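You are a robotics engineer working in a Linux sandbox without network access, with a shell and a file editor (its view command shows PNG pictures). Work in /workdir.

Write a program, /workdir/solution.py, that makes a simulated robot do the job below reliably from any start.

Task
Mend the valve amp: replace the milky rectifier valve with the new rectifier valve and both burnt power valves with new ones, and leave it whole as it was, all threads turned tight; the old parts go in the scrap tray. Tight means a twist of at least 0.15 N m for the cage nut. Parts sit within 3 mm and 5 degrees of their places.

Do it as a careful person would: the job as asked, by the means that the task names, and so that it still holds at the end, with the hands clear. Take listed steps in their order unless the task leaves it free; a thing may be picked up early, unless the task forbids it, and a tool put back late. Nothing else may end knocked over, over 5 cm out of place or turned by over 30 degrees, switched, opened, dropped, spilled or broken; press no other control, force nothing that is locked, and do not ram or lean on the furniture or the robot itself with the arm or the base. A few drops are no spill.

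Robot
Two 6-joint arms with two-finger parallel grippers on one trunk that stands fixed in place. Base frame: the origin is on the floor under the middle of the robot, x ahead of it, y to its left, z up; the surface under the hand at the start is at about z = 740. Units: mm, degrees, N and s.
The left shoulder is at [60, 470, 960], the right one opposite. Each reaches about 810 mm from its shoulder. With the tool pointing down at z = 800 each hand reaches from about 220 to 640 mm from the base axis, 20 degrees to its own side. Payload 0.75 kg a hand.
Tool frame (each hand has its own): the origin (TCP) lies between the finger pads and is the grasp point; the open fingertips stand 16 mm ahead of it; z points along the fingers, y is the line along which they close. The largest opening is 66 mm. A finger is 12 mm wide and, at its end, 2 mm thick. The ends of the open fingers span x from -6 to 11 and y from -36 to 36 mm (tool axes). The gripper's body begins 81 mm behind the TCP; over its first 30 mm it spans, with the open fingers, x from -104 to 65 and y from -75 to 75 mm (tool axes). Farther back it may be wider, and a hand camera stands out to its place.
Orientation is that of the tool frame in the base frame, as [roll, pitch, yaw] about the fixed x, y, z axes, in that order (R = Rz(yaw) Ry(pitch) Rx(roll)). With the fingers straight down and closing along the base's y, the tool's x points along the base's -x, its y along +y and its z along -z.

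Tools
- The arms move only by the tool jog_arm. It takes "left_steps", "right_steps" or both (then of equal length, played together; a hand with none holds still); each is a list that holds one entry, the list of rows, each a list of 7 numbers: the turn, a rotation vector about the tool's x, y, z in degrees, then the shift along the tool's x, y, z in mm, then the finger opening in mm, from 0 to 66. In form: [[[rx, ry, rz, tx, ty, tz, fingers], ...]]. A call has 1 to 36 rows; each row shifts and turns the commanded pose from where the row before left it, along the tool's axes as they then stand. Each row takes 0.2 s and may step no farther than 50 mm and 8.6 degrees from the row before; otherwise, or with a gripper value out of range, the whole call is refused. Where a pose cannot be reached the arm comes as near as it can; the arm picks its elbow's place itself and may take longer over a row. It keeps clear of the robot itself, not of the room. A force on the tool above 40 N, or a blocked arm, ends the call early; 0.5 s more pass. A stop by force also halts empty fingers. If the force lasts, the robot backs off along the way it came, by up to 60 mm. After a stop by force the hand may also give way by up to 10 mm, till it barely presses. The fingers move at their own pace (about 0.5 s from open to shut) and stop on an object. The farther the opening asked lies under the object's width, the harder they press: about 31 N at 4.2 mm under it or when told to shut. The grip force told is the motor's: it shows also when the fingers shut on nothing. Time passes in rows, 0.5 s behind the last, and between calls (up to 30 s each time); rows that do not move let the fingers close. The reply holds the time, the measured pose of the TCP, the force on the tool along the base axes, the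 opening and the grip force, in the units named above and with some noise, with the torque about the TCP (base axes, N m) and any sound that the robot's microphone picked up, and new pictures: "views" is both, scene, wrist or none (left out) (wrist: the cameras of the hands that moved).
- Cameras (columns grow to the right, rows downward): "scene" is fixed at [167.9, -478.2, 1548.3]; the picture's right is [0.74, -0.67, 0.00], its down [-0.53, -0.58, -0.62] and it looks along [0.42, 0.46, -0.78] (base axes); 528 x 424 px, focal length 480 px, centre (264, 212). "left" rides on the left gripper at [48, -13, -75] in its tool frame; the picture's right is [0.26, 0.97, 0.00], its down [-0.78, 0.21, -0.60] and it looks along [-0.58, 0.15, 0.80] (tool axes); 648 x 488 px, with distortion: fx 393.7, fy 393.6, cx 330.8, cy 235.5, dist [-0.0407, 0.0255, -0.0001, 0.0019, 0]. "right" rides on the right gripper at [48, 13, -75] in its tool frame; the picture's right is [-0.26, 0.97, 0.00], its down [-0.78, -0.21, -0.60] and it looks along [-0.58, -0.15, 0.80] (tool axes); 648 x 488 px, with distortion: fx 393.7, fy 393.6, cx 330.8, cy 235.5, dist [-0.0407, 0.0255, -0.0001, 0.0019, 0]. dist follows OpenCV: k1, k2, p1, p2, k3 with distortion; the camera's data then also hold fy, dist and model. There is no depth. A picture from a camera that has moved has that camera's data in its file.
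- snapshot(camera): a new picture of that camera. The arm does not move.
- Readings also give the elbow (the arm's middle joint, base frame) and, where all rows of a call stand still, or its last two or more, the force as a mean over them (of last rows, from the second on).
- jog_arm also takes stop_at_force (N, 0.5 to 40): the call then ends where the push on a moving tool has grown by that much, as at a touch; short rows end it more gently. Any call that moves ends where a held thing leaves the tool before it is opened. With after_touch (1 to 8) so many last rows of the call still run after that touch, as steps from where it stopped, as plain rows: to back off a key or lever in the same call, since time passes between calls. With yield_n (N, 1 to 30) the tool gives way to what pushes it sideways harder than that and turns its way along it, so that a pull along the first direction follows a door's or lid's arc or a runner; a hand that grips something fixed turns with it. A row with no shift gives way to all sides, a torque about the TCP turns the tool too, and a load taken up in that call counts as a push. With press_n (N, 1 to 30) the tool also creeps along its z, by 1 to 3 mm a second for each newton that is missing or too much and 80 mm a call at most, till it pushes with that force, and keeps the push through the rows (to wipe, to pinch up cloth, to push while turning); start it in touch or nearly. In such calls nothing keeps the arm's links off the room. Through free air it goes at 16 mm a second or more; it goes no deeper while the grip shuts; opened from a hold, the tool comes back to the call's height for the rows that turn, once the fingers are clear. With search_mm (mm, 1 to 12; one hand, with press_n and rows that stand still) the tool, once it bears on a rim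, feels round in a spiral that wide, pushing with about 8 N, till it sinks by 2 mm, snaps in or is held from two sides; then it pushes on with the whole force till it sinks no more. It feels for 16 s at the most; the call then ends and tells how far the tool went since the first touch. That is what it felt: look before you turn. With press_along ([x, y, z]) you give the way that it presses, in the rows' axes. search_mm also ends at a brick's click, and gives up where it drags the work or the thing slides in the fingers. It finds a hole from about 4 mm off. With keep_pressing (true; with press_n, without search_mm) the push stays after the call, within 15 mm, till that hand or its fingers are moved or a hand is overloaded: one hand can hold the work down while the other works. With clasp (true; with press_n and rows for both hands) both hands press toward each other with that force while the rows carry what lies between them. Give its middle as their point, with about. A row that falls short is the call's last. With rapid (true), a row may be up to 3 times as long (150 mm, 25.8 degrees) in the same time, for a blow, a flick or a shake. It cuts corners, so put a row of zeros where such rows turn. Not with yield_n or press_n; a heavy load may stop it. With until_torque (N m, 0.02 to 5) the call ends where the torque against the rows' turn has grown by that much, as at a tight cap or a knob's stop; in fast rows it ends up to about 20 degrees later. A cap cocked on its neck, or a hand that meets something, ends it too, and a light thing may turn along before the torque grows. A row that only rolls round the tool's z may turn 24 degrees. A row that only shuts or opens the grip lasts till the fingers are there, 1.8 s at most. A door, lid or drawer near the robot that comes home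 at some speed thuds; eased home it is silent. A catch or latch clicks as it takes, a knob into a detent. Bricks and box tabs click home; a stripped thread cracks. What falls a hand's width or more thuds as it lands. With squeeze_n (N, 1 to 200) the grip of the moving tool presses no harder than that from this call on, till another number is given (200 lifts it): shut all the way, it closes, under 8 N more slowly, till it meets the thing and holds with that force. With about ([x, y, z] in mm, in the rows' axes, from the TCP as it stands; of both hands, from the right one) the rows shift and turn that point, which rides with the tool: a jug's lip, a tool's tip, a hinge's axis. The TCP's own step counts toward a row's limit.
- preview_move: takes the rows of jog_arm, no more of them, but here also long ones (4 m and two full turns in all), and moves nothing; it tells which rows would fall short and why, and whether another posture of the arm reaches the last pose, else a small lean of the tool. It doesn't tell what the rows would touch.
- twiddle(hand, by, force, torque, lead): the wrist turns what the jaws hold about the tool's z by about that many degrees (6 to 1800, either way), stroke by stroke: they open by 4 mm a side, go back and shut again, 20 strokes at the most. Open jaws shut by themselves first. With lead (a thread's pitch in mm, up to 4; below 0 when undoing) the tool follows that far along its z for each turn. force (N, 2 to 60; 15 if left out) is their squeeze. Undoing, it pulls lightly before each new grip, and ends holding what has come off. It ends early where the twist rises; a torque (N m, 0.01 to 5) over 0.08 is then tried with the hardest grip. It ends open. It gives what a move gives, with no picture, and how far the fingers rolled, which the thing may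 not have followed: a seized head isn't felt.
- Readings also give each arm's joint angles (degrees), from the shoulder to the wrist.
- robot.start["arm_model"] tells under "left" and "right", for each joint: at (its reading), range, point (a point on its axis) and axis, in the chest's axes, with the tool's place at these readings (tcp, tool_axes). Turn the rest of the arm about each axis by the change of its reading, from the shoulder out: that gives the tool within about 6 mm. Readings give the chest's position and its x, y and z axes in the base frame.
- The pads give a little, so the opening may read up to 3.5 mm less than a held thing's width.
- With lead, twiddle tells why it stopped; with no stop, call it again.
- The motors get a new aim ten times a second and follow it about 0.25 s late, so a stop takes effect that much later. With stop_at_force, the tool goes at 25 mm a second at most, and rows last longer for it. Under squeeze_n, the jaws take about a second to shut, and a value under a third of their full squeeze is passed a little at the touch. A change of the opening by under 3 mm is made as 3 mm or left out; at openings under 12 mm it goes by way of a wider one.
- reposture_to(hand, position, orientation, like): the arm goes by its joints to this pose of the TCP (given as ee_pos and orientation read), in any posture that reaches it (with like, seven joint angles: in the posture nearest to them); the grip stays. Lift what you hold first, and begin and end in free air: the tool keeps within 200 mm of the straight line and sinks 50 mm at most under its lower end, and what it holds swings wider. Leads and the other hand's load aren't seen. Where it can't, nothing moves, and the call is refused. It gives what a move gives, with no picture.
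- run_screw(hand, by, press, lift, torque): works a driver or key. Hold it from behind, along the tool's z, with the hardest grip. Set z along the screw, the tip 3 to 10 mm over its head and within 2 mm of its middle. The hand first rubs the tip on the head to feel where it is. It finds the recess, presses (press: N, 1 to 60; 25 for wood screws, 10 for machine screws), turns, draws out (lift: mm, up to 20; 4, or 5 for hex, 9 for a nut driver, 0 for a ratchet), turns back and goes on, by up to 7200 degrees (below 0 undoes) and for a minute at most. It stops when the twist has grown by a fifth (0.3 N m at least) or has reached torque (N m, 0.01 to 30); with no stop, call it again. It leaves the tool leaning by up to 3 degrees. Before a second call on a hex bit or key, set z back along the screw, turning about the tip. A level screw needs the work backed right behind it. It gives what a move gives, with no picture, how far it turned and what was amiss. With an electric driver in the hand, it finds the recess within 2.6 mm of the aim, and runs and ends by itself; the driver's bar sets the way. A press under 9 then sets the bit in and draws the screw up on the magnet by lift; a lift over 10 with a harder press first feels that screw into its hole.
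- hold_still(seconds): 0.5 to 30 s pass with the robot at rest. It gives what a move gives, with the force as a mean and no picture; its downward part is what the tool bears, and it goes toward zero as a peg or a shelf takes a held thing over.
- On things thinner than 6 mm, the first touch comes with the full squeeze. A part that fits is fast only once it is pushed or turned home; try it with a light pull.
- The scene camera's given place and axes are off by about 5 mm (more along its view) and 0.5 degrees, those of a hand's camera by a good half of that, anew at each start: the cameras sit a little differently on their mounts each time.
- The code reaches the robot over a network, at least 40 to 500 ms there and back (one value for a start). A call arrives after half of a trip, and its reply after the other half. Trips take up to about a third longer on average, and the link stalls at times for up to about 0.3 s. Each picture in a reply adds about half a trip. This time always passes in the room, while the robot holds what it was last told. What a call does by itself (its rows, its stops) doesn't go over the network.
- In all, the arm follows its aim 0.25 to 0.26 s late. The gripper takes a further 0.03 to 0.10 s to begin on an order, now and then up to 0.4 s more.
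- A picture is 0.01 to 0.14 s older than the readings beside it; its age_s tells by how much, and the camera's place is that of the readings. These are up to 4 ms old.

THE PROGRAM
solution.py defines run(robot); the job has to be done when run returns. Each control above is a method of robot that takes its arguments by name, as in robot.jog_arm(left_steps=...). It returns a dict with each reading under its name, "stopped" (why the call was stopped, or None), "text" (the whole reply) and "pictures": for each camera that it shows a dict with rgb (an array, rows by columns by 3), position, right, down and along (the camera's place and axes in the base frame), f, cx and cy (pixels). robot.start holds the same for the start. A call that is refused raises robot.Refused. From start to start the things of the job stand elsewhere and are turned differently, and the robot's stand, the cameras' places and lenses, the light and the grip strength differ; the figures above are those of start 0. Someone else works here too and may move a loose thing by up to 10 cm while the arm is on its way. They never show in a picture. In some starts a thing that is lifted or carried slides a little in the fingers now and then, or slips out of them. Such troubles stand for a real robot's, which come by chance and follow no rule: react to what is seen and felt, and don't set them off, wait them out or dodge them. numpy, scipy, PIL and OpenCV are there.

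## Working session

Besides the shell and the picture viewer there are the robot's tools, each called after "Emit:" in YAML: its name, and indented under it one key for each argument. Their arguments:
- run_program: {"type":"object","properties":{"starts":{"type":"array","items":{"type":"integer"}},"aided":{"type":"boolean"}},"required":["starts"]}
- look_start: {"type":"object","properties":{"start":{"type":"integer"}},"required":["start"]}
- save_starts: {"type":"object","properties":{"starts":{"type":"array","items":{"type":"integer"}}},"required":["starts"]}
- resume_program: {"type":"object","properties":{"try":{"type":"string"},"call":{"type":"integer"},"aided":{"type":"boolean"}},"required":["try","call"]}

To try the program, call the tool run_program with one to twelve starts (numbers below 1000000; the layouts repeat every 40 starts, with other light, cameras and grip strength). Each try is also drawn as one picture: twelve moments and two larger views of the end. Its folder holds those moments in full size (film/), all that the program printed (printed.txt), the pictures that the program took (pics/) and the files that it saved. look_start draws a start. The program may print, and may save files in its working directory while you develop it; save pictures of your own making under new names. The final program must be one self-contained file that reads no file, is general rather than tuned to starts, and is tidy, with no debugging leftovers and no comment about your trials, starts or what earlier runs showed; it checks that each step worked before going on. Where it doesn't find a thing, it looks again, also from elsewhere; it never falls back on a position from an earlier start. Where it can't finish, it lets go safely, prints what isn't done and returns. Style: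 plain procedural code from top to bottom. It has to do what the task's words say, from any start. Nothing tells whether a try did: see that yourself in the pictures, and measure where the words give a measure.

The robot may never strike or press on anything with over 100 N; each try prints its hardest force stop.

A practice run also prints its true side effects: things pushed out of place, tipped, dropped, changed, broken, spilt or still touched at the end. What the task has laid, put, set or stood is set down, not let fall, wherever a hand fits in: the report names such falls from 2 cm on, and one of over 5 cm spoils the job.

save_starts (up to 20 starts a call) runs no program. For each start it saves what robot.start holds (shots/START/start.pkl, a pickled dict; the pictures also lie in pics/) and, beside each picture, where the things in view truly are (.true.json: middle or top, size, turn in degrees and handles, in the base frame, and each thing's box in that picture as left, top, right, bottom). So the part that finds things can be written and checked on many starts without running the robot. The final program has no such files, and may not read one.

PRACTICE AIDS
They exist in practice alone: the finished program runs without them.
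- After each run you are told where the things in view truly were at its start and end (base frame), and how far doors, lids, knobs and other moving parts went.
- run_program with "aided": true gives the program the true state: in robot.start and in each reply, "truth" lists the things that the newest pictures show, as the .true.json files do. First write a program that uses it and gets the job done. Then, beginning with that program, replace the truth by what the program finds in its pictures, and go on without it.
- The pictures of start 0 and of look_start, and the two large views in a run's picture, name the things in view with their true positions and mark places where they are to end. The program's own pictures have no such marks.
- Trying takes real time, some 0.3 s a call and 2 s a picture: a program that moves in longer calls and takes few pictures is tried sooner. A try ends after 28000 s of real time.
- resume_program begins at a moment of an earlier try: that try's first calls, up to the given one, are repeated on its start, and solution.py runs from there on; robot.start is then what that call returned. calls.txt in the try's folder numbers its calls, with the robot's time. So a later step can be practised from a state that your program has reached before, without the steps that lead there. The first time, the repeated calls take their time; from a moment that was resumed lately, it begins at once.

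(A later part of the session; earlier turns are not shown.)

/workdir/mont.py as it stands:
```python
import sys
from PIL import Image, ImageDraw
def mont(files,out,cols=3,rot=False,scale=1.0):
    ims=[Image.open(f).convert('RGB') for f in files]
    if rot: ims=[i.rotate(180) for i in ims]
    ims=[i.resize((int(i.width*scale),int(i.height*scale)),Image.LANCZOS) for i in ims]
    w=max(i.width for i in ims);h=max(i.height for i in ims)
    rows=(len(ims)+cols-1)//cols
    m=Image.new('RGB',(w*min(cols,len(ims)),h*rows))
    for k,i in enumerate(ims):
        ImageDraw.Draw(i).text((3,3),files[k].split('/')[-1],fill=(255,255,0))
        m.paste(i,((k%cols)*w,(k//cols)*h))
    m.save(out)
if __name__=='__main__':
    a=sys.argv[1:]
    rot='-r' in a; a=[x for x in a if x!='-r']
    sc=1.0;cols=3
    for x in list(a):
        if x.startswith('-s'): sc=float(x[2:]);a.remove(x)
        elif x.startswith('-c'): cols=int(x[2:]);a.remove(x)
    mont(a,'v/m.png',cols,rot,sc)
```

```bash
cd /workdir; cat src/a_geom.py src/c_vision.py
```

```text
import cv2
import numpy as np
from scipy.spatial import ConvexHull
from scipy.spatial.transform import Rotation

# ---------------------------------------------------------------- poses (4 x 4, mm and degrees)

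inv = np.linalg.inv
norm = np.linalg.norm


def place(x=0.0, y=0.0, z=0.0):
    pose = np.eye(4)
    pose[:3, 3] = x, y, z
    return pose


def turn(x=0.0, y=0.0, z=0.0):
    """The pose of a rotation vector."""
    pose = np.eye(4)
    pose[:3, :3] = cv2.Rodrigues(np.radians([x, y, z], dtype=float))[0]
    return pose


def rotvec(matrix):
    return Rotation.from_matrix(matrix[:3, :3]).as_rotvec(degrees=True)


def shifted(pose, step):
    """The pose shifted and turned by six numbers in its own axes."""
    return pose @ place(*step[:3]) @ turn(*step[3:])


def carry(pose, points):
    return np.asarray(points, float) @ pose[:3, :3].T + pose[:3, 3]


def heading(pose):
    return np.degrees(np.arctan2(pose[1, 0], pose[0, 0]))


def lean(pose):
    return np.degrees(np.arccos(np.clip(pose[2, 2], -1, 1)))


def upright(x, y, z, yaw=0.0):
    return place(x, y, z) @ turn(z=yaw)


def hand_pose(x, y, z, way=0.0, tilt=0.0):
    """Fingers down, then tilted so that they point toward the compass direction `way`."""
    return upright(x, y, z, way) @ turn(y=180 - tilt)


# ---------------------------------------------------------------- shapes: things are sets of convex parts

def part(points, look=None, solid=True):
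    """A convex part. `look` tells how it differs from its surroundings in (light, red, yellow);
    (0, 0, 0) accepts any contrast, and a part without a look only hides what is behind it."""
    points = np.asarray(points, float)
    hull = ConvexHull(points)
    planes = hull.equations
    one, corner = np.divmod(np.arange(hull.neighbors.size), 3)
    two = hull.neighbors.ravel()
    crease = (one < two) & (norm(planes[one] - planes[two], axis=1) > 1e-6)
    one, two, corner = one[crease], two[crease], corner[crease]
    ends = np.stack([hull.simplices[one, (corner + 1) % 3], hull.simplices[one, (corner + 2) % 3]], 1)
    return dict(points=points, ends=ends, one=planes[one], two=planes[two], look=look,
                planes=np.unique(planes.round(6), axis=0) if solid else None)


def box(xs, ys, zs, rounding=0.0):
    """The corner points of a box, which may have rounded edges."""
    signs = np.array([(i, j, k) for i in (-1, 1) for j in (-1, 1) for k in (-1, 1)])
    spans = np.array([xs, ys, zs], float)
    middle, half = spans.mean(1), np.ptp(spans, axis=1) / 2
    if not rounding:
        return middle + signs * half
    ways = np.array([(i, j, k) for i in (0, 1) for j in (0, 1) for k in (0, 1)][1:], float)
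    ways /= norm(ways, axis=1)[:, None]
    return (middle + signs[:, None] * (half - rounding + rounding * ways)).reshape(-1, 3)


def turned(profile, x=0.0, y=0.0, sides=32):
    """The points of an upright round body, from its (height, radius) pairs."""
    angles = np.arange(sides) * 2 * np.pi / sides
    return np.array([(x + r * np.cos(a), y + r * np.sin(a), z) for z, r in profile for a in angles])


def dome(top, radius, height):
    return [(top - height + height * np.sin(a), radius * np.cos(a)) for a in np.radians([0, 18, 36, 54, 72, 85])]

# ---------------------------------------------------------------- fitting shapes to pictures

def body(pose, spread, parts=(), parent=None):
    """Something whose pose is to be fitted. `spread` is the doubt about it along and about its own
    axes; with a parent, the pose is relative to that body."""
    return dict(pose=pose.copy(), spread=np.array(spread, float), parts=parts, parent=parent,
                step=np.zeros(6), match=0.0, seen=0)


def own_pose(thing):
    return shifted(thing["pose"], thing["step"])


def world_pose(thing):
    pose = own_pose(thing)
    return pose if thing["parent"] is None else world_pose(thing["parent"]) @ pose


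def camera_pose(picture):
    u, _, v = np.linalg.svd(np.column_stack([picture["right"], picture["down"], picture["along"]]))
    pose = place(*picture["position"])
    pose[:3, :3] = u @ v
    return pose


def project(picture, points):
    """Pixels of points given in the camera's axes."""
    depth = np.maximum(points[..., 2], 1.0)
    x, y = np.clip(points[..., 0] / depth, -3, 3), np.clip(points[..., 1] / depth, -3, 3)
    k1, k2, p1, p2, _ = picture.get("dist", np.zeros(5))
    r2 = x * x + y * y
    k = 1 + k1 * r2 + k2 * r2 * r2
    u = x * k + 2 * p1 * x * y + p2 * (r2 + 2 * x * x)
    v = y * k + p1 * (r2 + 2 * y * y) + 2 * p2 * x * y
    return np.stack([picture["f"] * u + picture["cx"] - 0.5,
                     picture.get("fy", picture["f"]) * v + picture["cy"] - 0.5], -1)


def shades(picture):
    """Per pixel: lightness, redness and yellowness, then the plain colours."""
    if "shades" not in picture:
        colour = cv2.GaussianBlur(picture["rgb"].astype(np.float32), (0, 0), 0.7)
        r, g, b = np.moveaxis(colour, 2, 0)
        total = r + g + b + 40
        picture["shades"] = np.dstack([np.log(total), (r - 2 * g + b) / total, (g - b) / total]), colour
    return picture["shades"]


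def hidden(shape, eye, points, margin):
    """Which of the points a convex part, grown by the margin, hides from the eye."""
    planes = shape["planes"]
    start = planes[:, :3] @ eye + planes[:, 3] - margin
    slope = (points - eye) @ planes[:, :3].T
    cross = -start / np.where(np.abs(slope) < 1e-9, 1e-9, slope)
    enter = np.where(slope < -1e-9, cross, 0).max(1)
    leave = np.where(slope < -1e-9, 1, cross).min(1)
    return enter < np.minimum(leave, 1)


def outline(shape, eye, spacing):
    """Points on a part's outline as seen from the eye, `spacing` radians apart, each with the way inward."""
    facing = [planes[:, :3] @ eye + planes[:, 3] > 0 for planes in (shape["one"], shape["two"])]
    a, b = shape["points"][shape["ends"][facing[0] != facing[1]].T]
    pieces = np.ceil(norm(b - a, axis=1) / 0.5).astype(int)
    edge = np.repeat(np.arange(len(a)), pieces)
    share = (np.arange(len(edge)) - np.repeat(np.cumsum(pieces) - pieces, pieces) + 0.5) / pieces[edge]
    points = a[edge] + share[:, None] * (b - a)[edge]
    inward = np.cross(points - eye, (b - a)[edge])
    angle = norm(inward, axis=1) / pieces[edge] / norm(points - eye, axis=1) ** 2
    inward *= (np.sign(inward @ (shape["points"].mean(0) - eye)) / (norm(inward, axis=1) + 1e-9))[:, None]
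    pick = np.diff(np.floor(np.cumsum(angle) / spacing + 0.5), prepend=0) > 0
    return points[pick], inward[pick]


def outlines(picture, camera, things, spacing=5.0, border=4):
    """For each thing, the points of its outline that the picture should show."""
    height, width = picture["rgb"].shape[:2]
    poses = [inv(world_pose(camera)) @ world_pose(thing) for thing in things]
    eyes = [inv(pose)[:3, 3] for pose in poses]
    found = []
    for thing, pose, eye in zip(things, poses, eyes):
        rims = [(shape, *outline(shape, eye, spacing / picture["f"])) for shape in thing["parts"] if shape["look"]]
        if not rims:
            continue
        points, inward = (np.concatenate([rim[k] for rim in rims]) for k in (1, 2))
        looks = np.concatenate([np.tile(shape["look"], (len(p), 1)) for shape, p, _ in rims]).astype(np.float32)
        ahead = carry(pose, points)
        pixels = project(picture, ahead)
        keep = np.flatnonzero((ahead[:, 2] > 15) & (pixels > border).all(1)
                              & (pixels < (width - 1 - border, height - 1 - border)).all(1))
        for other, other_pose, other_eye in zip(things, poses, eyes):
            there = carry(inv(other_pose), ahead)
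            for shape in other["parts"]:
                if shape["planes"] is not None and len(keep):
                    keep = keep[~hidden(shape, other_eye, there[keep], -0.3 if other is thing else 0.5)]
        if len(keep):
            normals = project(picture, carry(pose, points[keep] + 0.1 * inward[keep])) - pixels[keep]
            found.append(dict(picture=picture, camera=camera, thing=thing, points=points[keep], looks=looks[keep],
                              normals=normals / (norm(normals, axis=1)[:, None] + 1e-12)))
    return found


def rim_pixels(rim):
    return project(rim["picture"], carry(inv(world_pose(rim["camera"])) @ world_pose(rim["thing"]), rim["points"]))


def contrast(looks, slopes):
    """How strongly a change of shades, going inward, fits a look: about 1 for a faint edge."""
    signed = np.einsum("...k,...k", looks, slopes)
    return np.where(looks.any(-1), signed, norm(slopes * (1, 2, 2), axis=-1)) / 0.05


def find_edges(rim, reach):
    """Looks across the outline for the edge that fits best; notes where it lies and how clear it is."""
    pixels, normals = rim_pixels(rim), rim["normals"]
    steps = np.arange(-reach - 3, reach + 4)
    line = pixels[:, None] + steps[:, None] * normals[:, None]
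    along = normals[:, None, ::-1] * (1, -1)
    slopes = []
    for image in shades(rim["picture"]):
        profile = sum(cv2.remap(image, (line + k * along).astype(np.float32), None, cv2.INTER_LINEAR,
                                borderMode=cv2.BORDER_REPLICATE) for k in (-1.2, 0, 1.2)) / 3
        slopes.append((profile[:, 2:] - profile[:, :-2]) / 2)
    steps = steps[1:-1]
    strength = contrast(rim["looks"][:, None], slopes[0])
    peak = (strength >= np.roll(strength, 1, 1)) & (strength >= np.roll(strength, -1, 1)) & (np.abs(steps) <= reach)
    merit = np.sqrt(np.clip(strength, 0, 6)) * peak * np.exp(-(steps / reach) ** 2)
    rows, best = np.arange(len(pixels)), merit.argmax(1).clip(2, len(steps) - 3)
    clear = (strength * peak)[rows, best]
    sharp = norm(slopes[1], axis=2)
    best += np.stack([sharp[rows, best + k] for k in (-1, 0, 1)]).argmax(0) - 1
    before, here, after = (sharp[rows, best + k] for k in (-1, 0, 1))
    offset = steps[best] + np.clip((before - after) / np.minimum(2 * (before - 2 * here + after), -1e-6), -0.6, 0.6)
    rim["edges"] = pixels + offset[:, None] * normals
    rim["clear"] = np.clip(clear * 2 - 1, 0, 1)


def misfit(rim):
    return ((rim_pixels(rim) - rim["edges"]) * rim["normals"]).sum(1)


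def moving_parts(views):
    """The (body, axis) pairs that a fit may change."""
    bodies = {}
    for _, camera, things in views:
        for thing in (camera, *things):
            while thing is not None:
                bodies[id(thing)], thing = thing, thing["parent"]
    return [(thing, axis) for thing in bodies.values() for axis in np.flatnonzero(thing["spread"])]


def slopes_of(measure, free):
    """A measure, and its change per unit of doubt in each free axis."""
    value, columns = measure(), []
    for thing, axis in free:
        thing["step"][axis] += 0.01
        columns.append((measure() - value) * thing["spread"][axis] / 0.01)
        thing["step"][axis] -= 0.01
    return value, np.stack(columns, -1)


def refine(views, reaches=(10, 6, 4, 3, 2), spacing=5.0):
    """Moves the bodies of the (picture, camera, things) views till their outlines lie on edges.
    Each thing is told which share of its outline matches; the number of matching points is returned."""
    free = moving_parts(views)
    rims = []
    for reach in reaches:
        rims = [rim for view in views for rim in outlines(*view, spacing)]
        if not rims:
            break
        for rim in rims:
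            find_edges(rim, reach)
        clear = np.concatenate([rim["clear"] for rim in rims])
        if free:
            error, slopes = slopes_of(lambda: np.concatenate([misfit(rim) for rim in rims]), free)
            known = np.array([thing["step"][axis] / thing["spread"][axis] for thing, axis in free])
            change = np.zeros(len(free))
            for scale in reach * np.array([0.6, 0.4, 0.3, 0.25, 0.25]):
                weights = clear / (1 + ((error + slopes @ change) / scale) ** 2) ** 2 / (1 + scale) ** 2
                change = -np.linalg.solve(slopes.T * weights @ slopes + np.eye(len(free)),
                                          slopes.T @ (weights * error) + known)
            for (thing, axis), amount in zip(free, change):
                thing["step"][axis] += amount * thing["spread"][axis]
    total = 0.0
    for thing in {id(thing): thing for view in views for thing in view[2]}.values():
        hits = [rim["clear"] * (np.abs(misfit(rim)) < 1.2) for rim in rims if rim["thing"] is thing]
        hits = np.concatenate(hits) if hits else np.zeros(0)
        thing["seen"], thing["match"] = len(hits), hits.sum() / max(len(hits), 1)
        total += hits.sum()
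    return total


def gradients(picture, blur):
    key = "gradients", blur
    if key not in picture:
        image = cv2.GaussianBlur(shades(picture)[0], (0, 0), blur)
        picture[key] = np.stack(np.gradient(image, axis=(1, 0)), 2) * blur
    return picture[key]


def agreement(picture, blur, pixels, normals, looks):
    """For each set of outline pixels, how well it lies on fitting edges of the blurred picture."""
    height, width = picture["rgb"].shape[:2]
    u, v = np.moveaxis(np.rint(pixels).astype(int), -1, 0)
    inside = (u >= 0) & (u < width) & (v >= 0) & (v < height)
    change = gradients(picture, blur)[v.clip(0, height - 1), u.clip(0, width - 1)]
    across = change[..., 0, :] * normals[..., :1] + change[..., 1, :] * normals[..., 1:]
    along = change[..., 0, :] * normals[..., 1:] - change[..., 1, :] * normals[..., :1]
    strength = contrast(looks, across) - 0.5 * np.abs(contrast(looks, along))
    return (inside * np.tanh(np.maximum(strength, 0) / 2)).sum(-1)


def search(views, tries=5):
    """Like refine, but from farther off: scatters guesses over the bodies' doubt and refines the best."""
    free = moving_parts(views)
    rims = [rim for view in views for rim in outlines(*view, 11.0)]
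    if not rims:
        return refine(views)
    motions = [slopes_of(lambda: rim_pixels(rim), free) for rim in rims]
    dice = np.random.default_rng(0)
    start = np.array([thing["step"][axis] / thing["spread"][axis] for thing, axis in free])
    guesses = dice.normal(size=(5000, len(free))) - start
    for blur, kept, jitter in ((6, 150, 0.3), (6, 100, 0.15), (3, 60, 0.08), (3, 40, 0)):
        merit = -0.5 * ((guesses + start) ** 2).sum(1)
        for rim, (pixels, slopes) in zip(rims, motions):
            merit += agreement(rim["picture"], blur, pixels + np.einsum("ijk,gk->gij", slopes, guesses),
                               rim["normals"].astype(np.float32), rim["looks"])
        guesses = guesses[np.argsort(-merit)[:kept]]
        if jitter:
            guesses = np.concatenate([guesses, (guesses + jitter * dice.normal(size=(15, *guesses.shape))).reshape(-1, len(free))])
    slopes = np.concatenate([slopes.reshape(-1, len(free)) for _, slopes in motions])
    chosen = [np.zeros(len(free))]
    for guess in guesses:
        if len(chosen) <= tries and all(np.abs(slopes @ (guess - other)).mean() > 3 for other in chosen):
            chosen.append(guess)
    results = []
    for guess in chosen:
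        for (thing, axis), amount in zip(free, guess + start):
            thing["step"][axis] = amount * thing["spread"][axis]
        merit = refine(views, (10, 5, 3), 8.0)
        steps = np.array([thing["step"][axis] / thing["spread"][axis] for thing, axis in free])
        results.append((merit - 0.5 * steps @ steps, steps))
    for (thing, axis), amount in zip(free, max(results, key=lambda result: result[0])[1]):
        thing["step"][axis] = amount * thing["spread"][axis]
    return refine(views, (4, 3, 2))
```

```bash
cd /workdir; cat dev/kin.py dev/rig.py dev/data.py dev/viz.py dev/models.py
```

```text
import numpy as np
from scipy.spatial.transform import Rotation as Rot
SIDE={'left':1,'right':-1}
def rz(a): return Rot.from_euler('z',a,degrees=True).as_matrix()
def ry(a): return Rot.from_euler('y',a,degrees=True).as_matrix()
def rx(a): return Rot.from_euler('x',a,degrees=True).as_matrix()
def T(R=None,p=(0,0,0)):
    M=np.eye(4)
    if R is not None: M[:3,:3]=R
    M[:3,3]=p; return M
def tool(p,az=0,tilt=0,roll=0):
    """fingers lean by tilt from straight down toward azimuth az"""
    return T(rz(az)@ry(-tilt)@np.diag([-1.,1,-1])@rz(roll),p)
def read_pose(r,h):
    return T(Rot.from_euler('xyz',r[h+'_orientation'],degrees=True).as_matrix(),r[h+'_ee_pos'])
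L1=np.hypot(300,60);A1=np.degrees(np.arctan2(60,300));L2=300.;L3=200.
def fk(h,q):
    s=-SIDE[h]
    q1,q2,_,q4,q5,q6,q7=q
    M=T(rz(s*q1),(60,470*SIDE[h],960))@T(ry(q2))@T(ry(q4),(60,0,300))@T(rz(s*q5))@T(ry(q6),(0,0,300))@T(rz(s*q7),(0,0,L3))
    return M
def ik(h,M):
    s=-SIDE[h]
    w=M[:3,3]-L3*M[:3,2]-np.array([60,470*SIDE[h],960])
    d=np.linalg.norm(w)
    az=np.degrees(np.arctan2(w[1],w[0]))
    dd=min(d,L1+L2-1e-6)
    el=np.degrees(np.arctan2(np.hypot(w[0],w[1]),w[2]))
    a=np.degrees(np.arccos((L1**2+dd*dd-L2**2)/(2*L1*dd)))
    b=np.degrees(np.arccos((L2**2+dd*dd-L1**2)/(2*L2*dd)))
    q2=el-a-A1;q4=el+b-q2
    W=(rz(az)@ry(q2+q4)).T@M[:3,:3]
    q5,q6,q7=Rot.from_matrix(W).as_euler('ZYZ',degrees=True)
    return np.array([s*az,q2,0,q4,s*q5,q6,s*q7]),d
def delta(A,B):
    """B relative to A in base axes: shift, rotvec deg"""
    return B[:3,3]-A[:3,3],np.degrees(Rot.from_matrix(B[:3,:3]@A[:3,:3].T).as_rotvec())
def jac(h,q):
    M=fk(h,q);J=[]
    for j in (0,1,3,4,5,6):
        p=np.array(q,float);p[j]+=.01
        a,b=delta(M,fk(h,p));J.append(np.r_[a/1000,np.radians(b)]/np.radians(.01))
    return np.array(J).T
import numpy as np, pickle
from kin import *
np.set_printoptions(precision=1,suppress=True,linewidth=200)
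class Rig:
    def __init__(s,robot):
        s.robot=robot; s.r=robot.start; s.log=[]; s.keep('start',s.r)
        s.cmd={h:read_pose(s.r,h) for h in SIDE}; s.grip={h:66 for h in SIDE}
    def keep(s,tag,r):
        s.r=r
        d=dict(r); d['tag']=tag
        d['pictures']={c:{k:v for k,v in p.items() if k!='rgb'} for c,p in (r.get('pictures') or {}).items()}
        s.log.append(d); pickle.dump(s.log,open('log.pkl','wb'))
        return r
    def rows(s,h,A,B,g,step=30,turn=8):
        rv=Rot.from_matrix(A[:3,:3].T@B[:3,:3]).as_rotvec(); dp=B[:3,3]-A[:3,3]
        n=int(max(1,np.ceil(np.linalg.norm(dp)/step),np.ceil(np.degrees(np.linalg.norm(rv))/turn)))
        rows=[];Rc=A[:3,:3]
        for i in range(n):
            rows.append([float(a) for a in (*np.degrees(rv/n),*(Rc.T@dp/n),g)]); Rc=Rc@Rot.from_rotvec(rv/n).as_matrix()
            q,d=ik(h,T(Rc,A[:3,3]+dp*(i+1)/n))
            if d>603 or abs(q[6])>172: print('  !! reach',h,i,round(d),q)
        return rows
    def go(s,h,M,g=None,views='none',tag='',step=30,rest=2,quiet=False,**k):
        if g is not None: s.grip[h]=g
        g=s.grip[h]
        rows=s.rows(h,s.cmd[h],M,g,step)+[[0,0,0,0,0,0,g]]*rest
        while rows:
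            r=s.robot.jog_arm(**{h+'_steps':[rows[:36]]},views=views if len(rows)<=36 else 'none',**k); rows=rows[36:]
            s.keep(tag,r)
            if r['stopped']: break
        s.cmd[h]=M.copy() if not r['stopped'] else read_pose(r,h)
        if not quiet: s.show(h,M,tag)
        return r
    def show(s,h,M,tag=''):
        r=s.r; e=delta(M,read_pose(r,h))
        print(len(s.log)-1,tag,h[0],M[:3,3],'err',e[0],e[1],'F',r.get(h+'_mean force',r[h+'_wrist_force']),'gap',r[h+'_finger_gap'],r[h+'_finger_force'],'q',r[h+'_joint angles'],r['stopped'] or '')
import numpy as np, pickle, glob, json, os, cv2
from kin import *
np.set_printoptions(precision=2,suppress=True,linewidth=200)
def rundir(n): return glob.glob(f'/workdir/runs/{int(n):03d}_*')[0]
def load_pic(path):
    c=json.load(open(path.replace('.png','.json')))
    c={k:(np.array(v) if isinstance(v,list) else v) for k,v in c.items()}
    c['rgb']=cv2.imread(path)[...,::-1].copy(); c['path']=path
    return c
def load_run(n):
    d=rundir(n); log=pickle.load(open(d+'/log.pkl','rb'))
    files={c:sorted(glob.glob(f'{d}/pics/*_{c}.png')) for c in ('left','right','scene')}
    for r in log:
        for c,p in r['pictures'].items():
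            p['path']=files[c].pop(0)
    return log
def rgb(p): return cv2.imread(p['path'])[...,::-1].copy()
def campose(c):
    R=np.column_stack([c['right'],c['down'],c['along']]); u,_,v=np.linalg.svd(R)
    return T(u@v,c['position'])
def proj(c,C,P):
    Q=(np.asarray(P,float).reshape(-1,3)-C[:3,3])@C[:3,:3]
    x=Q[:,0]/Q[:,2];y=Q[:,1]/Q[:,2]
    k1,k2,p1,p2,k3=c.get('dist',np.zeros(5)); r2=x*x+y*y; k=1+k1*r2+k2*r2*r2
    xd=x*k+2*p1*x*y+p2*(r2+2*x*x); yd=y*k+p1*(r2+2*y*y)+2*p2*x*y
    return np.stack([c['f']*xd+c['cx'],c.get('fy',c['f'])*yd+c['cy']],1)
def nudge(M,v,about=None):
    R=Rot.from_rotvec(np.radians(v[3:6])).as_matrix(); a=M[:3,3] if about is None else about
    return T(R@M[:3,:3],a+R@(M[:3,3]-a)+v[:3])
import main as m, cv2, numpy as np
from data import load_run, load_pic, rgb, rundir
def draw(view,scale=1,rot=True,gamma=.75,text='',crop=None):
    pic,cam,things=view
    im=((pic['rgb'][...,::-1]/255.)**gamma*255).astype('uint8')
    im=cv2.resize(im,None,fx=scale,fy=scale,interpolation=cv2.INTER_CUBIC)
    for rim in m.outlines(pic,cam,things,4.0 if scale<2 else 3.):
        m.find_edges(rim,2); ok=rim['clear']*(abs(m.misfit(rim))<1.2)>.3
        for p,o in zip(m.rim_pixels(rim),ok):
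            cv2.circle(im,tuple(int(a) for a in np.rint(((p+.5)*scale-.5)*16)),16,(0,255,0) if o else (255,0,255),-1,cv2.LINE_AA,4)
    if crop is not None:
        c=m.project(pic,m.carry(m.inv(m.world_pose(cam)),np.array(crop[0],float)))*scale; w=crop[1]
        im=cv2.getRectSubPix(im,(w,w),(float(round(c[0])),float(round(c[1]))))
    if rot and 'dist' in pic: im=im[::-1,::-1].copy()
    cv2.putText(im,text,(4,14),0,.5,(0,255,255),1,cv2.LINE_AA)
    return im
def sheet(ims,cols=3,out='/workdir/v/m.png'):
    h=max(i.shape[0] for i in ims);w=max(i.shape[1] for i in ims);cols=min(cols,len(ims))
    M=np.zeros((h*((len(ims)+cols-1)//cols),w*cols,3),'uint8')
    for k,i in enumerate(ims): M[k//cols*h:k//cols*h+i.shape[0],k%cols*w:k%cols*w+i.shape[1]]=i
    cv2.imwrite(out,M)
def pic_of(r,h):
    p=dict(r['pictures'][h]); 
    if 'rgb' not in p: p['rgb']=rgb(p)
    return p
def read(r,h):
    P=m.place(*r[h+'_ee_pos']); P[:3,:3]=m.Rotation.from_euler('xyz',r[h+'_orientation'],degrees=True).as_matrix(); return P
def fitdims(make,dims,names,rounds=(4,3,2,2),sig=3.):
    """make(dims) sets the parts of all bodies and returns the views; fits named dims and all free poses"""
    for reach in rounds:
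        views=make(dims); free=m.moving_parts(views)
        rims=[r for v in views for r in m.outlines(*v,4.)]
        for r in rims: m.find_edges(r,reach)
        # which part and which weights each point belongs to
        for r in rims:
            own=[]
            for P in r['points']: own.append(None)
            A=np.concatenate([s['points'][s['ends'][:,0]] for s in r['thing']['parts']]);B=np.concatenate([s['points'][s['ends'][:,1]] for s in r['thing']['parts']])
            off=np.cumsum([0]+[len(s['points']) for s in r['thing']['parts']])
            E=np.concatenate([s['ends']+o for s,o in zip(r['thing']['parts'],off)])
            D=B-A;L=(D*D).sum(1)+1e-12
            t=np.clip(((r['points'][:,None]-A)*D).sum(2)/L,0,1)
            d=np.linalg.norm(r['points'][:,None]-A-t[...,None]*D,axis=2);k=d.argmin(1)
            r['ij']=E[k];r['t']=t[np.arange(len(k)),k][:,None]
        def setpts():
            for r in rims:
                P=np.concatenate([s['points'] for s in r['thing']['parts']])
                r['points']=P[r['ij'][:,0]]*(1-r['t'])+P[r['ij'][:,1]]*r['t']
        meas=lambda: np.concatenate([m.misfit(r) for r in rims])
        e=meas(); cols=[]
        offs=np.cumsum([0]+[len(r['points']) for r in rims])
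        def dep(t,b):
            while t is not None:
                if t is b: return True
                t=t['parent']
            return False
        for b,a in free:
            b['step'][a]+=.01; c=np.zeros(len(e))
            for r,o,o2 in zip(rims,offs,offs[1:]):
                if dep(r['camera'],b) or dep(r['thing'],b): c[o:o2]=(m.misfit(r)-e[o:o2])*b['spread'][a]/.01
            b['step'][a]-=.01; cols.append(c)
        for n in names:
            d=dict(dims);d[n]+=.02;make(d);setpts();cols.append((meas()-e)/.02*sig)
        make(dims);setpts()
        J=np.array(cols).T;clear=np.concatenate([r['clear'] for r in rims])
        known=np.r_[[b['step'][a]/b['spread'][a] for b,a in free],np.zeros(len(names))];x=np.zeros(J.shape[1])
        for sc in reach*np.array([.6,.4,.3,.25,.25,.25]):
            w=clear/(1+((e+J@x)/sc)**2)**2;H=J.T*w@J+np.eye(len(x));x=-np.linalg.solve(H,J.T@(w*e)+known)
        for (b,a),v in zip(free,x): b['step'][a]+=v*b['spread'][a]
        for n,v in zip(names,x[len(free):]): dims[n]+=v*sig
        sd=np.sqrt(np.diag(np.linalg.inv(H)))[len(free):]*sig
        res=e+J@x
    print('inl',(clear*(abs(res)<1.2)).sum()/len(e),'mad',np.median(abs(res[clear>.5])))
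    print(', '.join(f'{n}={dims[n]:.2f}({s:.2f})' for n,s in zip(names,sd)))
    return make(dims)
from viz import *
import pickle
np.set_printoptions(precision=2,suppress=True,linewidth=200)
from main import part,box,turned,dome
ANY=(0,0,0);RED=(0,3,0);DARK=(-1,-1,-1);WHITE=(1,-2,0);BRASS=(0,-1,3)
D=dict(xf=-44,xb=136,hy=150,zb=6,top=54,rr=2,pf=-44.5,phy=148,pz0=8,pz1=52,
 t1x0=88,t1x1=122,t1y0=72,t1y1=138,t1z=120,t2x0=90,t2x1=122,t2y0=-135,t2y1=-78,t2z=110,
 b1x=74,b1y0=76,b1y1=134,b1z0=58,b1z1=114,b2x=76,b2y0=-130,b2y1=-82,b2z0=58,b2z1=106,br=8,
 c1x=105,c1y=32,c1z=107,c1r=14,c2x=105,c2y=-7,c2z=103,c2r=12,c3x=105,c3y=-44,c3z=103,c3r=12,
 sr=14,sz=68,kz=26,ky0=8,ky=48,kr=10,kr2=8.5,kx=-58,
 gx=29,gy=92,gz=102,gz0=96,hx=6,hy_=28,hz0=103,hz1=120,hr=3,tw=11.5,tl=135,tz=3,
 nr=12,nz0=6,nz1=18,nc=8,nh=3,pr=3,pz=70,
 pbr=16,pbz=32,pgr=14.5,rbr=17.5,rbz=34,rgr=16,por=7,poz0=36,poz1=60,pdz=66,ror=7,roz0=38,roz1=66,rdz=73,
 hl=94,hw=28,hh=16,hs=64)
try: D.update(pickle.load(open('/workdir/dev/dims.pkl','rb')))
except FileNotFoundError: pass
def disc(x,y,z,r,look): return part(turned([(z-.1,r),(z,r)],x,y),look,solid=False)
def knob(d,y):
    P=turned([(-d['xf'],d['kr']),(-d['kx'],d['kr2'])]); return np.c_[-P[:,2],P[:,0]+y,P[:,1]+d['kz']]
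def amp(d):
    g=type('D',(),d)
    o=[part(box((g.xf,g.xb),(-g.hy,g.hy),(g.zb,g.top),g.rr),None),
       part(box((g.xf+1,g.xb),(-g.hy,g.hy),(g.zb,g.top),g.rr),RED,solid=False),
       part(box((g.pf,g.pf+.1),(-g.phy,g.phy),(g.pz0,g.pz1)),(1,-2,1),solid=False)]
    for k in '12':
        o.append(part(box((d[f't{k}x0'],d[f't{k}x1']),(d[f't{k}y0'],d[f't{k}y1']),(g.top,d[f't{k}z']),1),DARK))
        o.append(part(box((d[f'b{k}x'],d[f't{k}x0']+10),(d[f'b{k}y0'],d[f'b{k}y1']),(d[f'b{k}z0'],d[f'b{k}z1']),g.br),DARK))
    for k in '123':
        x,y,z,r=(d['c'+k+a] for a in 'xyzr')
        o+=[disc(x,y,z,r,WHITE),part(turned([(g.top,r),(z,r)],x,y,12))]
    for y in (57,0,-57): o.append(part(turned([(g.top,g.sr),(g.sz,g.sr)],0,y),WHITE))
    for y in (g.ky0-g.ky,g.ky0,g.ky0+g.ky): o.append(part(knob(d,y),(-1,0,-1)))
    return o
def cage(d):
    g=type('D',(),d)
    return [part(box((-g.gx,g.gx),(-g.gy,g.gy),(g.gz-.1,g.gz)),(1,0,0),solid=False),
      part(box((-g.hx,g.hx),(-g.hy_,g.hy_),(g.hz0,g.hz1),g.hr),DARK),
      part(box((-g.tw,g.tw),(g.gy-10,g.tl),(g.tz-.1,g.tz)),WHITE,solid=False),part(box((-g.tw,g.tw),(-g.tl,10-g.gy),(g.tz-.1,g.tz)),WHITE,solid=False),
      part(box((-g.gx+1,g.gx-1),(-g.gy+1,g.gy-1),(0,g.gz-1)))]
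def nut(d):
    g=type('D',(),d)
    return [part(turned([(g.nz0,g.nr),(g.nz1,g.nr)]),BRASS),disc(0,0,g.nz1,g.nh,(-1,0,0))]
def valve(d,k,new=True):
    H={'p':82,'r':90}[k];br,bz,gr=d[k+'br'],d[k+'bz'],d[k+'gr']
    o=[part(turned([(12,br),(bz,br)]),DARK if k=='p' else (-1,2,-1))]
    if new:
        o+=[part(turned([(d[k+'dz'],gr)]+dome(H,gr,d.get(k+'dh',gr))[1:]),ANY),part(turned([(d[k+'oz0'],d[k+'or']),(d[k+'oz1'],d[k+'or'])]),(-1,0,0))]
    else: o.append(part(turned([(bz,gr)]+dome(H,gr,d.get(k+'dh',gr))),DARK if k=='p' else WHITE))
    return o
def holder(d):
    g=type('D',(),d)
    return [part(box((-g.hl,g.hl),(-g.hw,g.hw),(0,g.hh)),ANY)]
def fingers(gap,look=None):
    out=[]
    for s in (-1,1):
        out.append(part([(x,s*(gap/2+y),z) for xs,ys,z in (((-1,9),(0,1.7),16),((-17.4,18.6),(4.45,21.55),-30.65)) for x in xs for y in ys],look))
        out.append(part([(x,s*(gap/2+y),z) for xs,ys,z in (((-17.4,19),(4,23),-27),((-28,36),(6,36),-42),((-28,36),(6,45),-80)) for x in xs for y in ys]))
    return out
def handview(r,h,mount):
    p=pic_of(r,h); return p
```

View /workdir/start0/pics/000_scene.png

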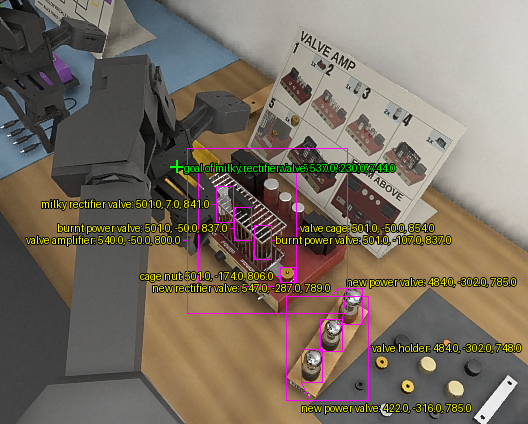

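```bash
cd /workdir; ls runs/005_start0 runs/005_start0/pics | head -60; cat runs/005_start0/calls.txt | head -40; cat dev/corr1.py; cat dev/amp2.py
```

```text
runs/005_start0:
calls.txt
film
film.png
log.pkl
pics
printed.txt
solution.py

runs/005_start0/pics:
000_left.json
000_left.png
000_right.json
000_right.png
000_scene.json
000_scene.png
002_right.json
002_right.png
003_right.json
003_right.png
005_right.json
005_right.png
006_right.json
006_right.png
007_right.json
007_right.png
009_right.json
009_right.png
010_right.json
010_right.png
011_right.json
011_right.png
013_right.json
013_right.png
014_right.json
014_right.png
015_right.json
015_right.png
017_right.json
017_right.png
018_right.json
018_right.png
020_right.json
020_right.png
021_right.json
021_right.png
022_right.json
022_right.png
024_right.json
024_right.png
025_right.json
025_right.png
076_left.json
076_left.png
078_left.json
078_left.png
079_left.json
079_left.png
080_left.json
080_left.png
1 2.5 s jog_arm
2 4.9 s jog_arm
3 7.1 s jog_arm
4 9.2 s jog_arm
5 11.3 s jog_arm
6 13.6 s jog_arm
7 15.9 s jog_arm
8 17.7 s jog_arm
9 20.6 s jog_arm
10 22.9 s jog_arm
11 25.4 s jog_arm
12 27.9 s jog_arm
13 30.0 s jog_arm
14 33.3 s jog_arm
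15 35.4 s jog_arm
16 37.5 s jog_arm
17 41.2 s jog_arm
18 44.9 s jog_arm
19 47.8 s jog_arm
20 50.5 s jog_arm
21 52.0 s jog_arm
22 53.5 s jog_arm
23 55.0 s jog_arm
24 56.1 s jog_arm
25 57.2 s jog_arm
26 58.4 s jog_arm
27 59.5 s jog_arm
28 60.6 s jog_arm
29 61.7 s jog_arm
30 62.9 s jog_arm
31 64.0 s jog_arm
32 65.1 s jog_arm
33 66.3 s jog_arm
34 67.3 s jog_arm
35 68.5 s jog_arm
36 69.6 s jog_arm
37 70.6 s jog_arm
38 71.8 s jog_arm
39 72.9 s jog_arm
40 74.0 s jog_arm
from amp1 import *
import kin
from scipy.optimize import least_squares
C=pickle.load(open('cams1.pkl','rb'))
for h in ('right','left'):
    ks=sorted(k for k in C if k[-1]==h[0])
    Ts=[C[k]@m.inv(mount[h]) for k in ks];Rs=[read(items[k][1],h) for k in ks];Q=[kin.ik(h,R)[0] for R in Rs]
    def mod(x,R,q):
        M=kin.fk(h,q+np.insert(x[:6],2,0))
        M=m.shifted(M,x[6:12]); M[:3,3]+=x[12:15]; return M
    def res(x): return np.r_[np.concatenate([np.concatenate(kin.delta(mod(x,R,q),T))*[1,1,1,3,3,3] for T,R,q in zip(Ts,Rs,Q)]),x*.1]
    s=least_squares(res,np.zeros(15));print(h,s.x)
    for k,T,R,q in zip(ks,Ts,Rs,Q): print(k,*kin.delta(R,T),'dq',np.delete(kin.ik(h,T)[0]-q,2).round(1),np.delete(q,2).round(),'res',np.concatenate(kin.delta(mod(s.x,R,q),T)).round(1))
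from amp1 import *
def true_from(key,ref):
    # carry the correction of a fitted view over to another
    p,r,h=items[key];p0,r0,_=items[ref]
    Tt=m.world_pose(V[ref][1])@m.inv(mount[h]);R0=read(r0,h);R=read(r,h)
    o=R.copy();o[:3,:3]=Tt[:3,:3]@R0[:3,:3].T@R[:3,:3];o[:3,3]+=Tt[:3,3]-R0[:3,3]
    return o@mount[h]
V={k:mkview(k,cams[k[:3]]) for k in items if k[:3] in cams}
def make(d):
    setparts(d);return list(V.values())
fixed='xf hy top sr sz pr pz nc hs hh hl hw tl nz1 nr pbr rbr rr br hr gz0'.split()
names=[n for n in D if n not in fixed]
fitdims(make,D,names,rounds=(10,8,6,4))
for k in ('003r','006r','007r','015r','017r','018r','020r','021r','022r','024r','079l','084l'):
    V[k]=mkview(k,true_from(k,'009r' if k[-1]=='r' else '078l'),(4,4,4,1,1,1)); 
    sp=B['holder']['spread'].copy();B['holder']['spread'][:]=0
    m.search([V[k]]);B['holder']['spread']=sp
    print(k,V[k][1]['step'],B['amp']['match'])
fitdims(make,D,names,rounds=(6,4,3,3,2))
pickle.dump(D,open('dims.pkl','wb'));pickle.dump({k:m.world_pose(v[1]) for k,v in V.items()},open('cams1.pkl','wb'))
sheet([draw(V[k],text=k) for k in ('005r','009r','014r','024r','078l','082l')])
```

```bash
cd /workdir; python3 mont.py -r -c3 runs/005_start0/pics/{003,005,009,014,018,024}_right.png; cat dev/amp1.py
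```

```text
from models import *
log=load_run(5); cams=pickle.load(open('cams0.pkl','rb'))
A=m.place(501,-50,740); Z=np.zeros(6)
B=dict(amp=m.body(A,Z),cage=m.body(A@m.place(z=54),Z),nut=m.body(A@m.place(0,-124,57),Z),holder=m.body(m.upright(484.3,-301.7,740,13),[.5,.5,0,0,0,.5]))
for i,(k,y) in enumerate((('r',57),('p',0),('p',-57))):
    B['old%d'%i]=m.body(A@m.place(0,y,56),Z)
    B['new%d'%i]=m.body(m.place(64-64*i,0,4),Z,parent=B['holder'])
def setparts(d):
    B['amp']['parts']=amp(d);B['cage']['parts']=cage(d);B['nut']['parts']=nut(d);B['holder']['parts']=holder(d)
    for i,k in enumerate('rpp'): B['old%d'%i]['parts']=valve(d,k,False);B['new%d'%i]['parts']=valve(d,k)
setparts(D)
items={}
mount={}
for r in log:
    for h in r['pictures']:
        if h=='scene': continue
        p=pic_of(r,h);key=p['path'].split('/')[-1][:3]+h[0]
        M=m.inv(read(r,h))@m.camera_pose(p)
        if h not in mount:
            c=m.body(M,[2,2,2,.3,.3,.3]);b=m.body(np.eye(4),Z,fingers(66.1,(-1,0,-2)));m.search([(p,c,[b])]);mount[h]=m.world_pose(c)
        if __name__=='__main__': print(key,M[:3,3],m.rotvec(M))
        items[key]=(p,r,h)
def mkview(key,C,spread=(5,5,5,2,2,2)):
    p,r,h=items[key]
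    cam=m.body(C,spread); f=m.body(m.inv(mount[h]),Z,fingers(r[h+'_finger_gap']),parent=cam)
    return (p,cam,[f]+list(B.values()))
if __name__=='__main__':
    V={k:mkview(k,cams[k[:3]]) for k in items if k[:3] in cams}
    sheet([draw(V[k],text=k) for k in ('002r','009r','011r','014r','078l','082l')])
```

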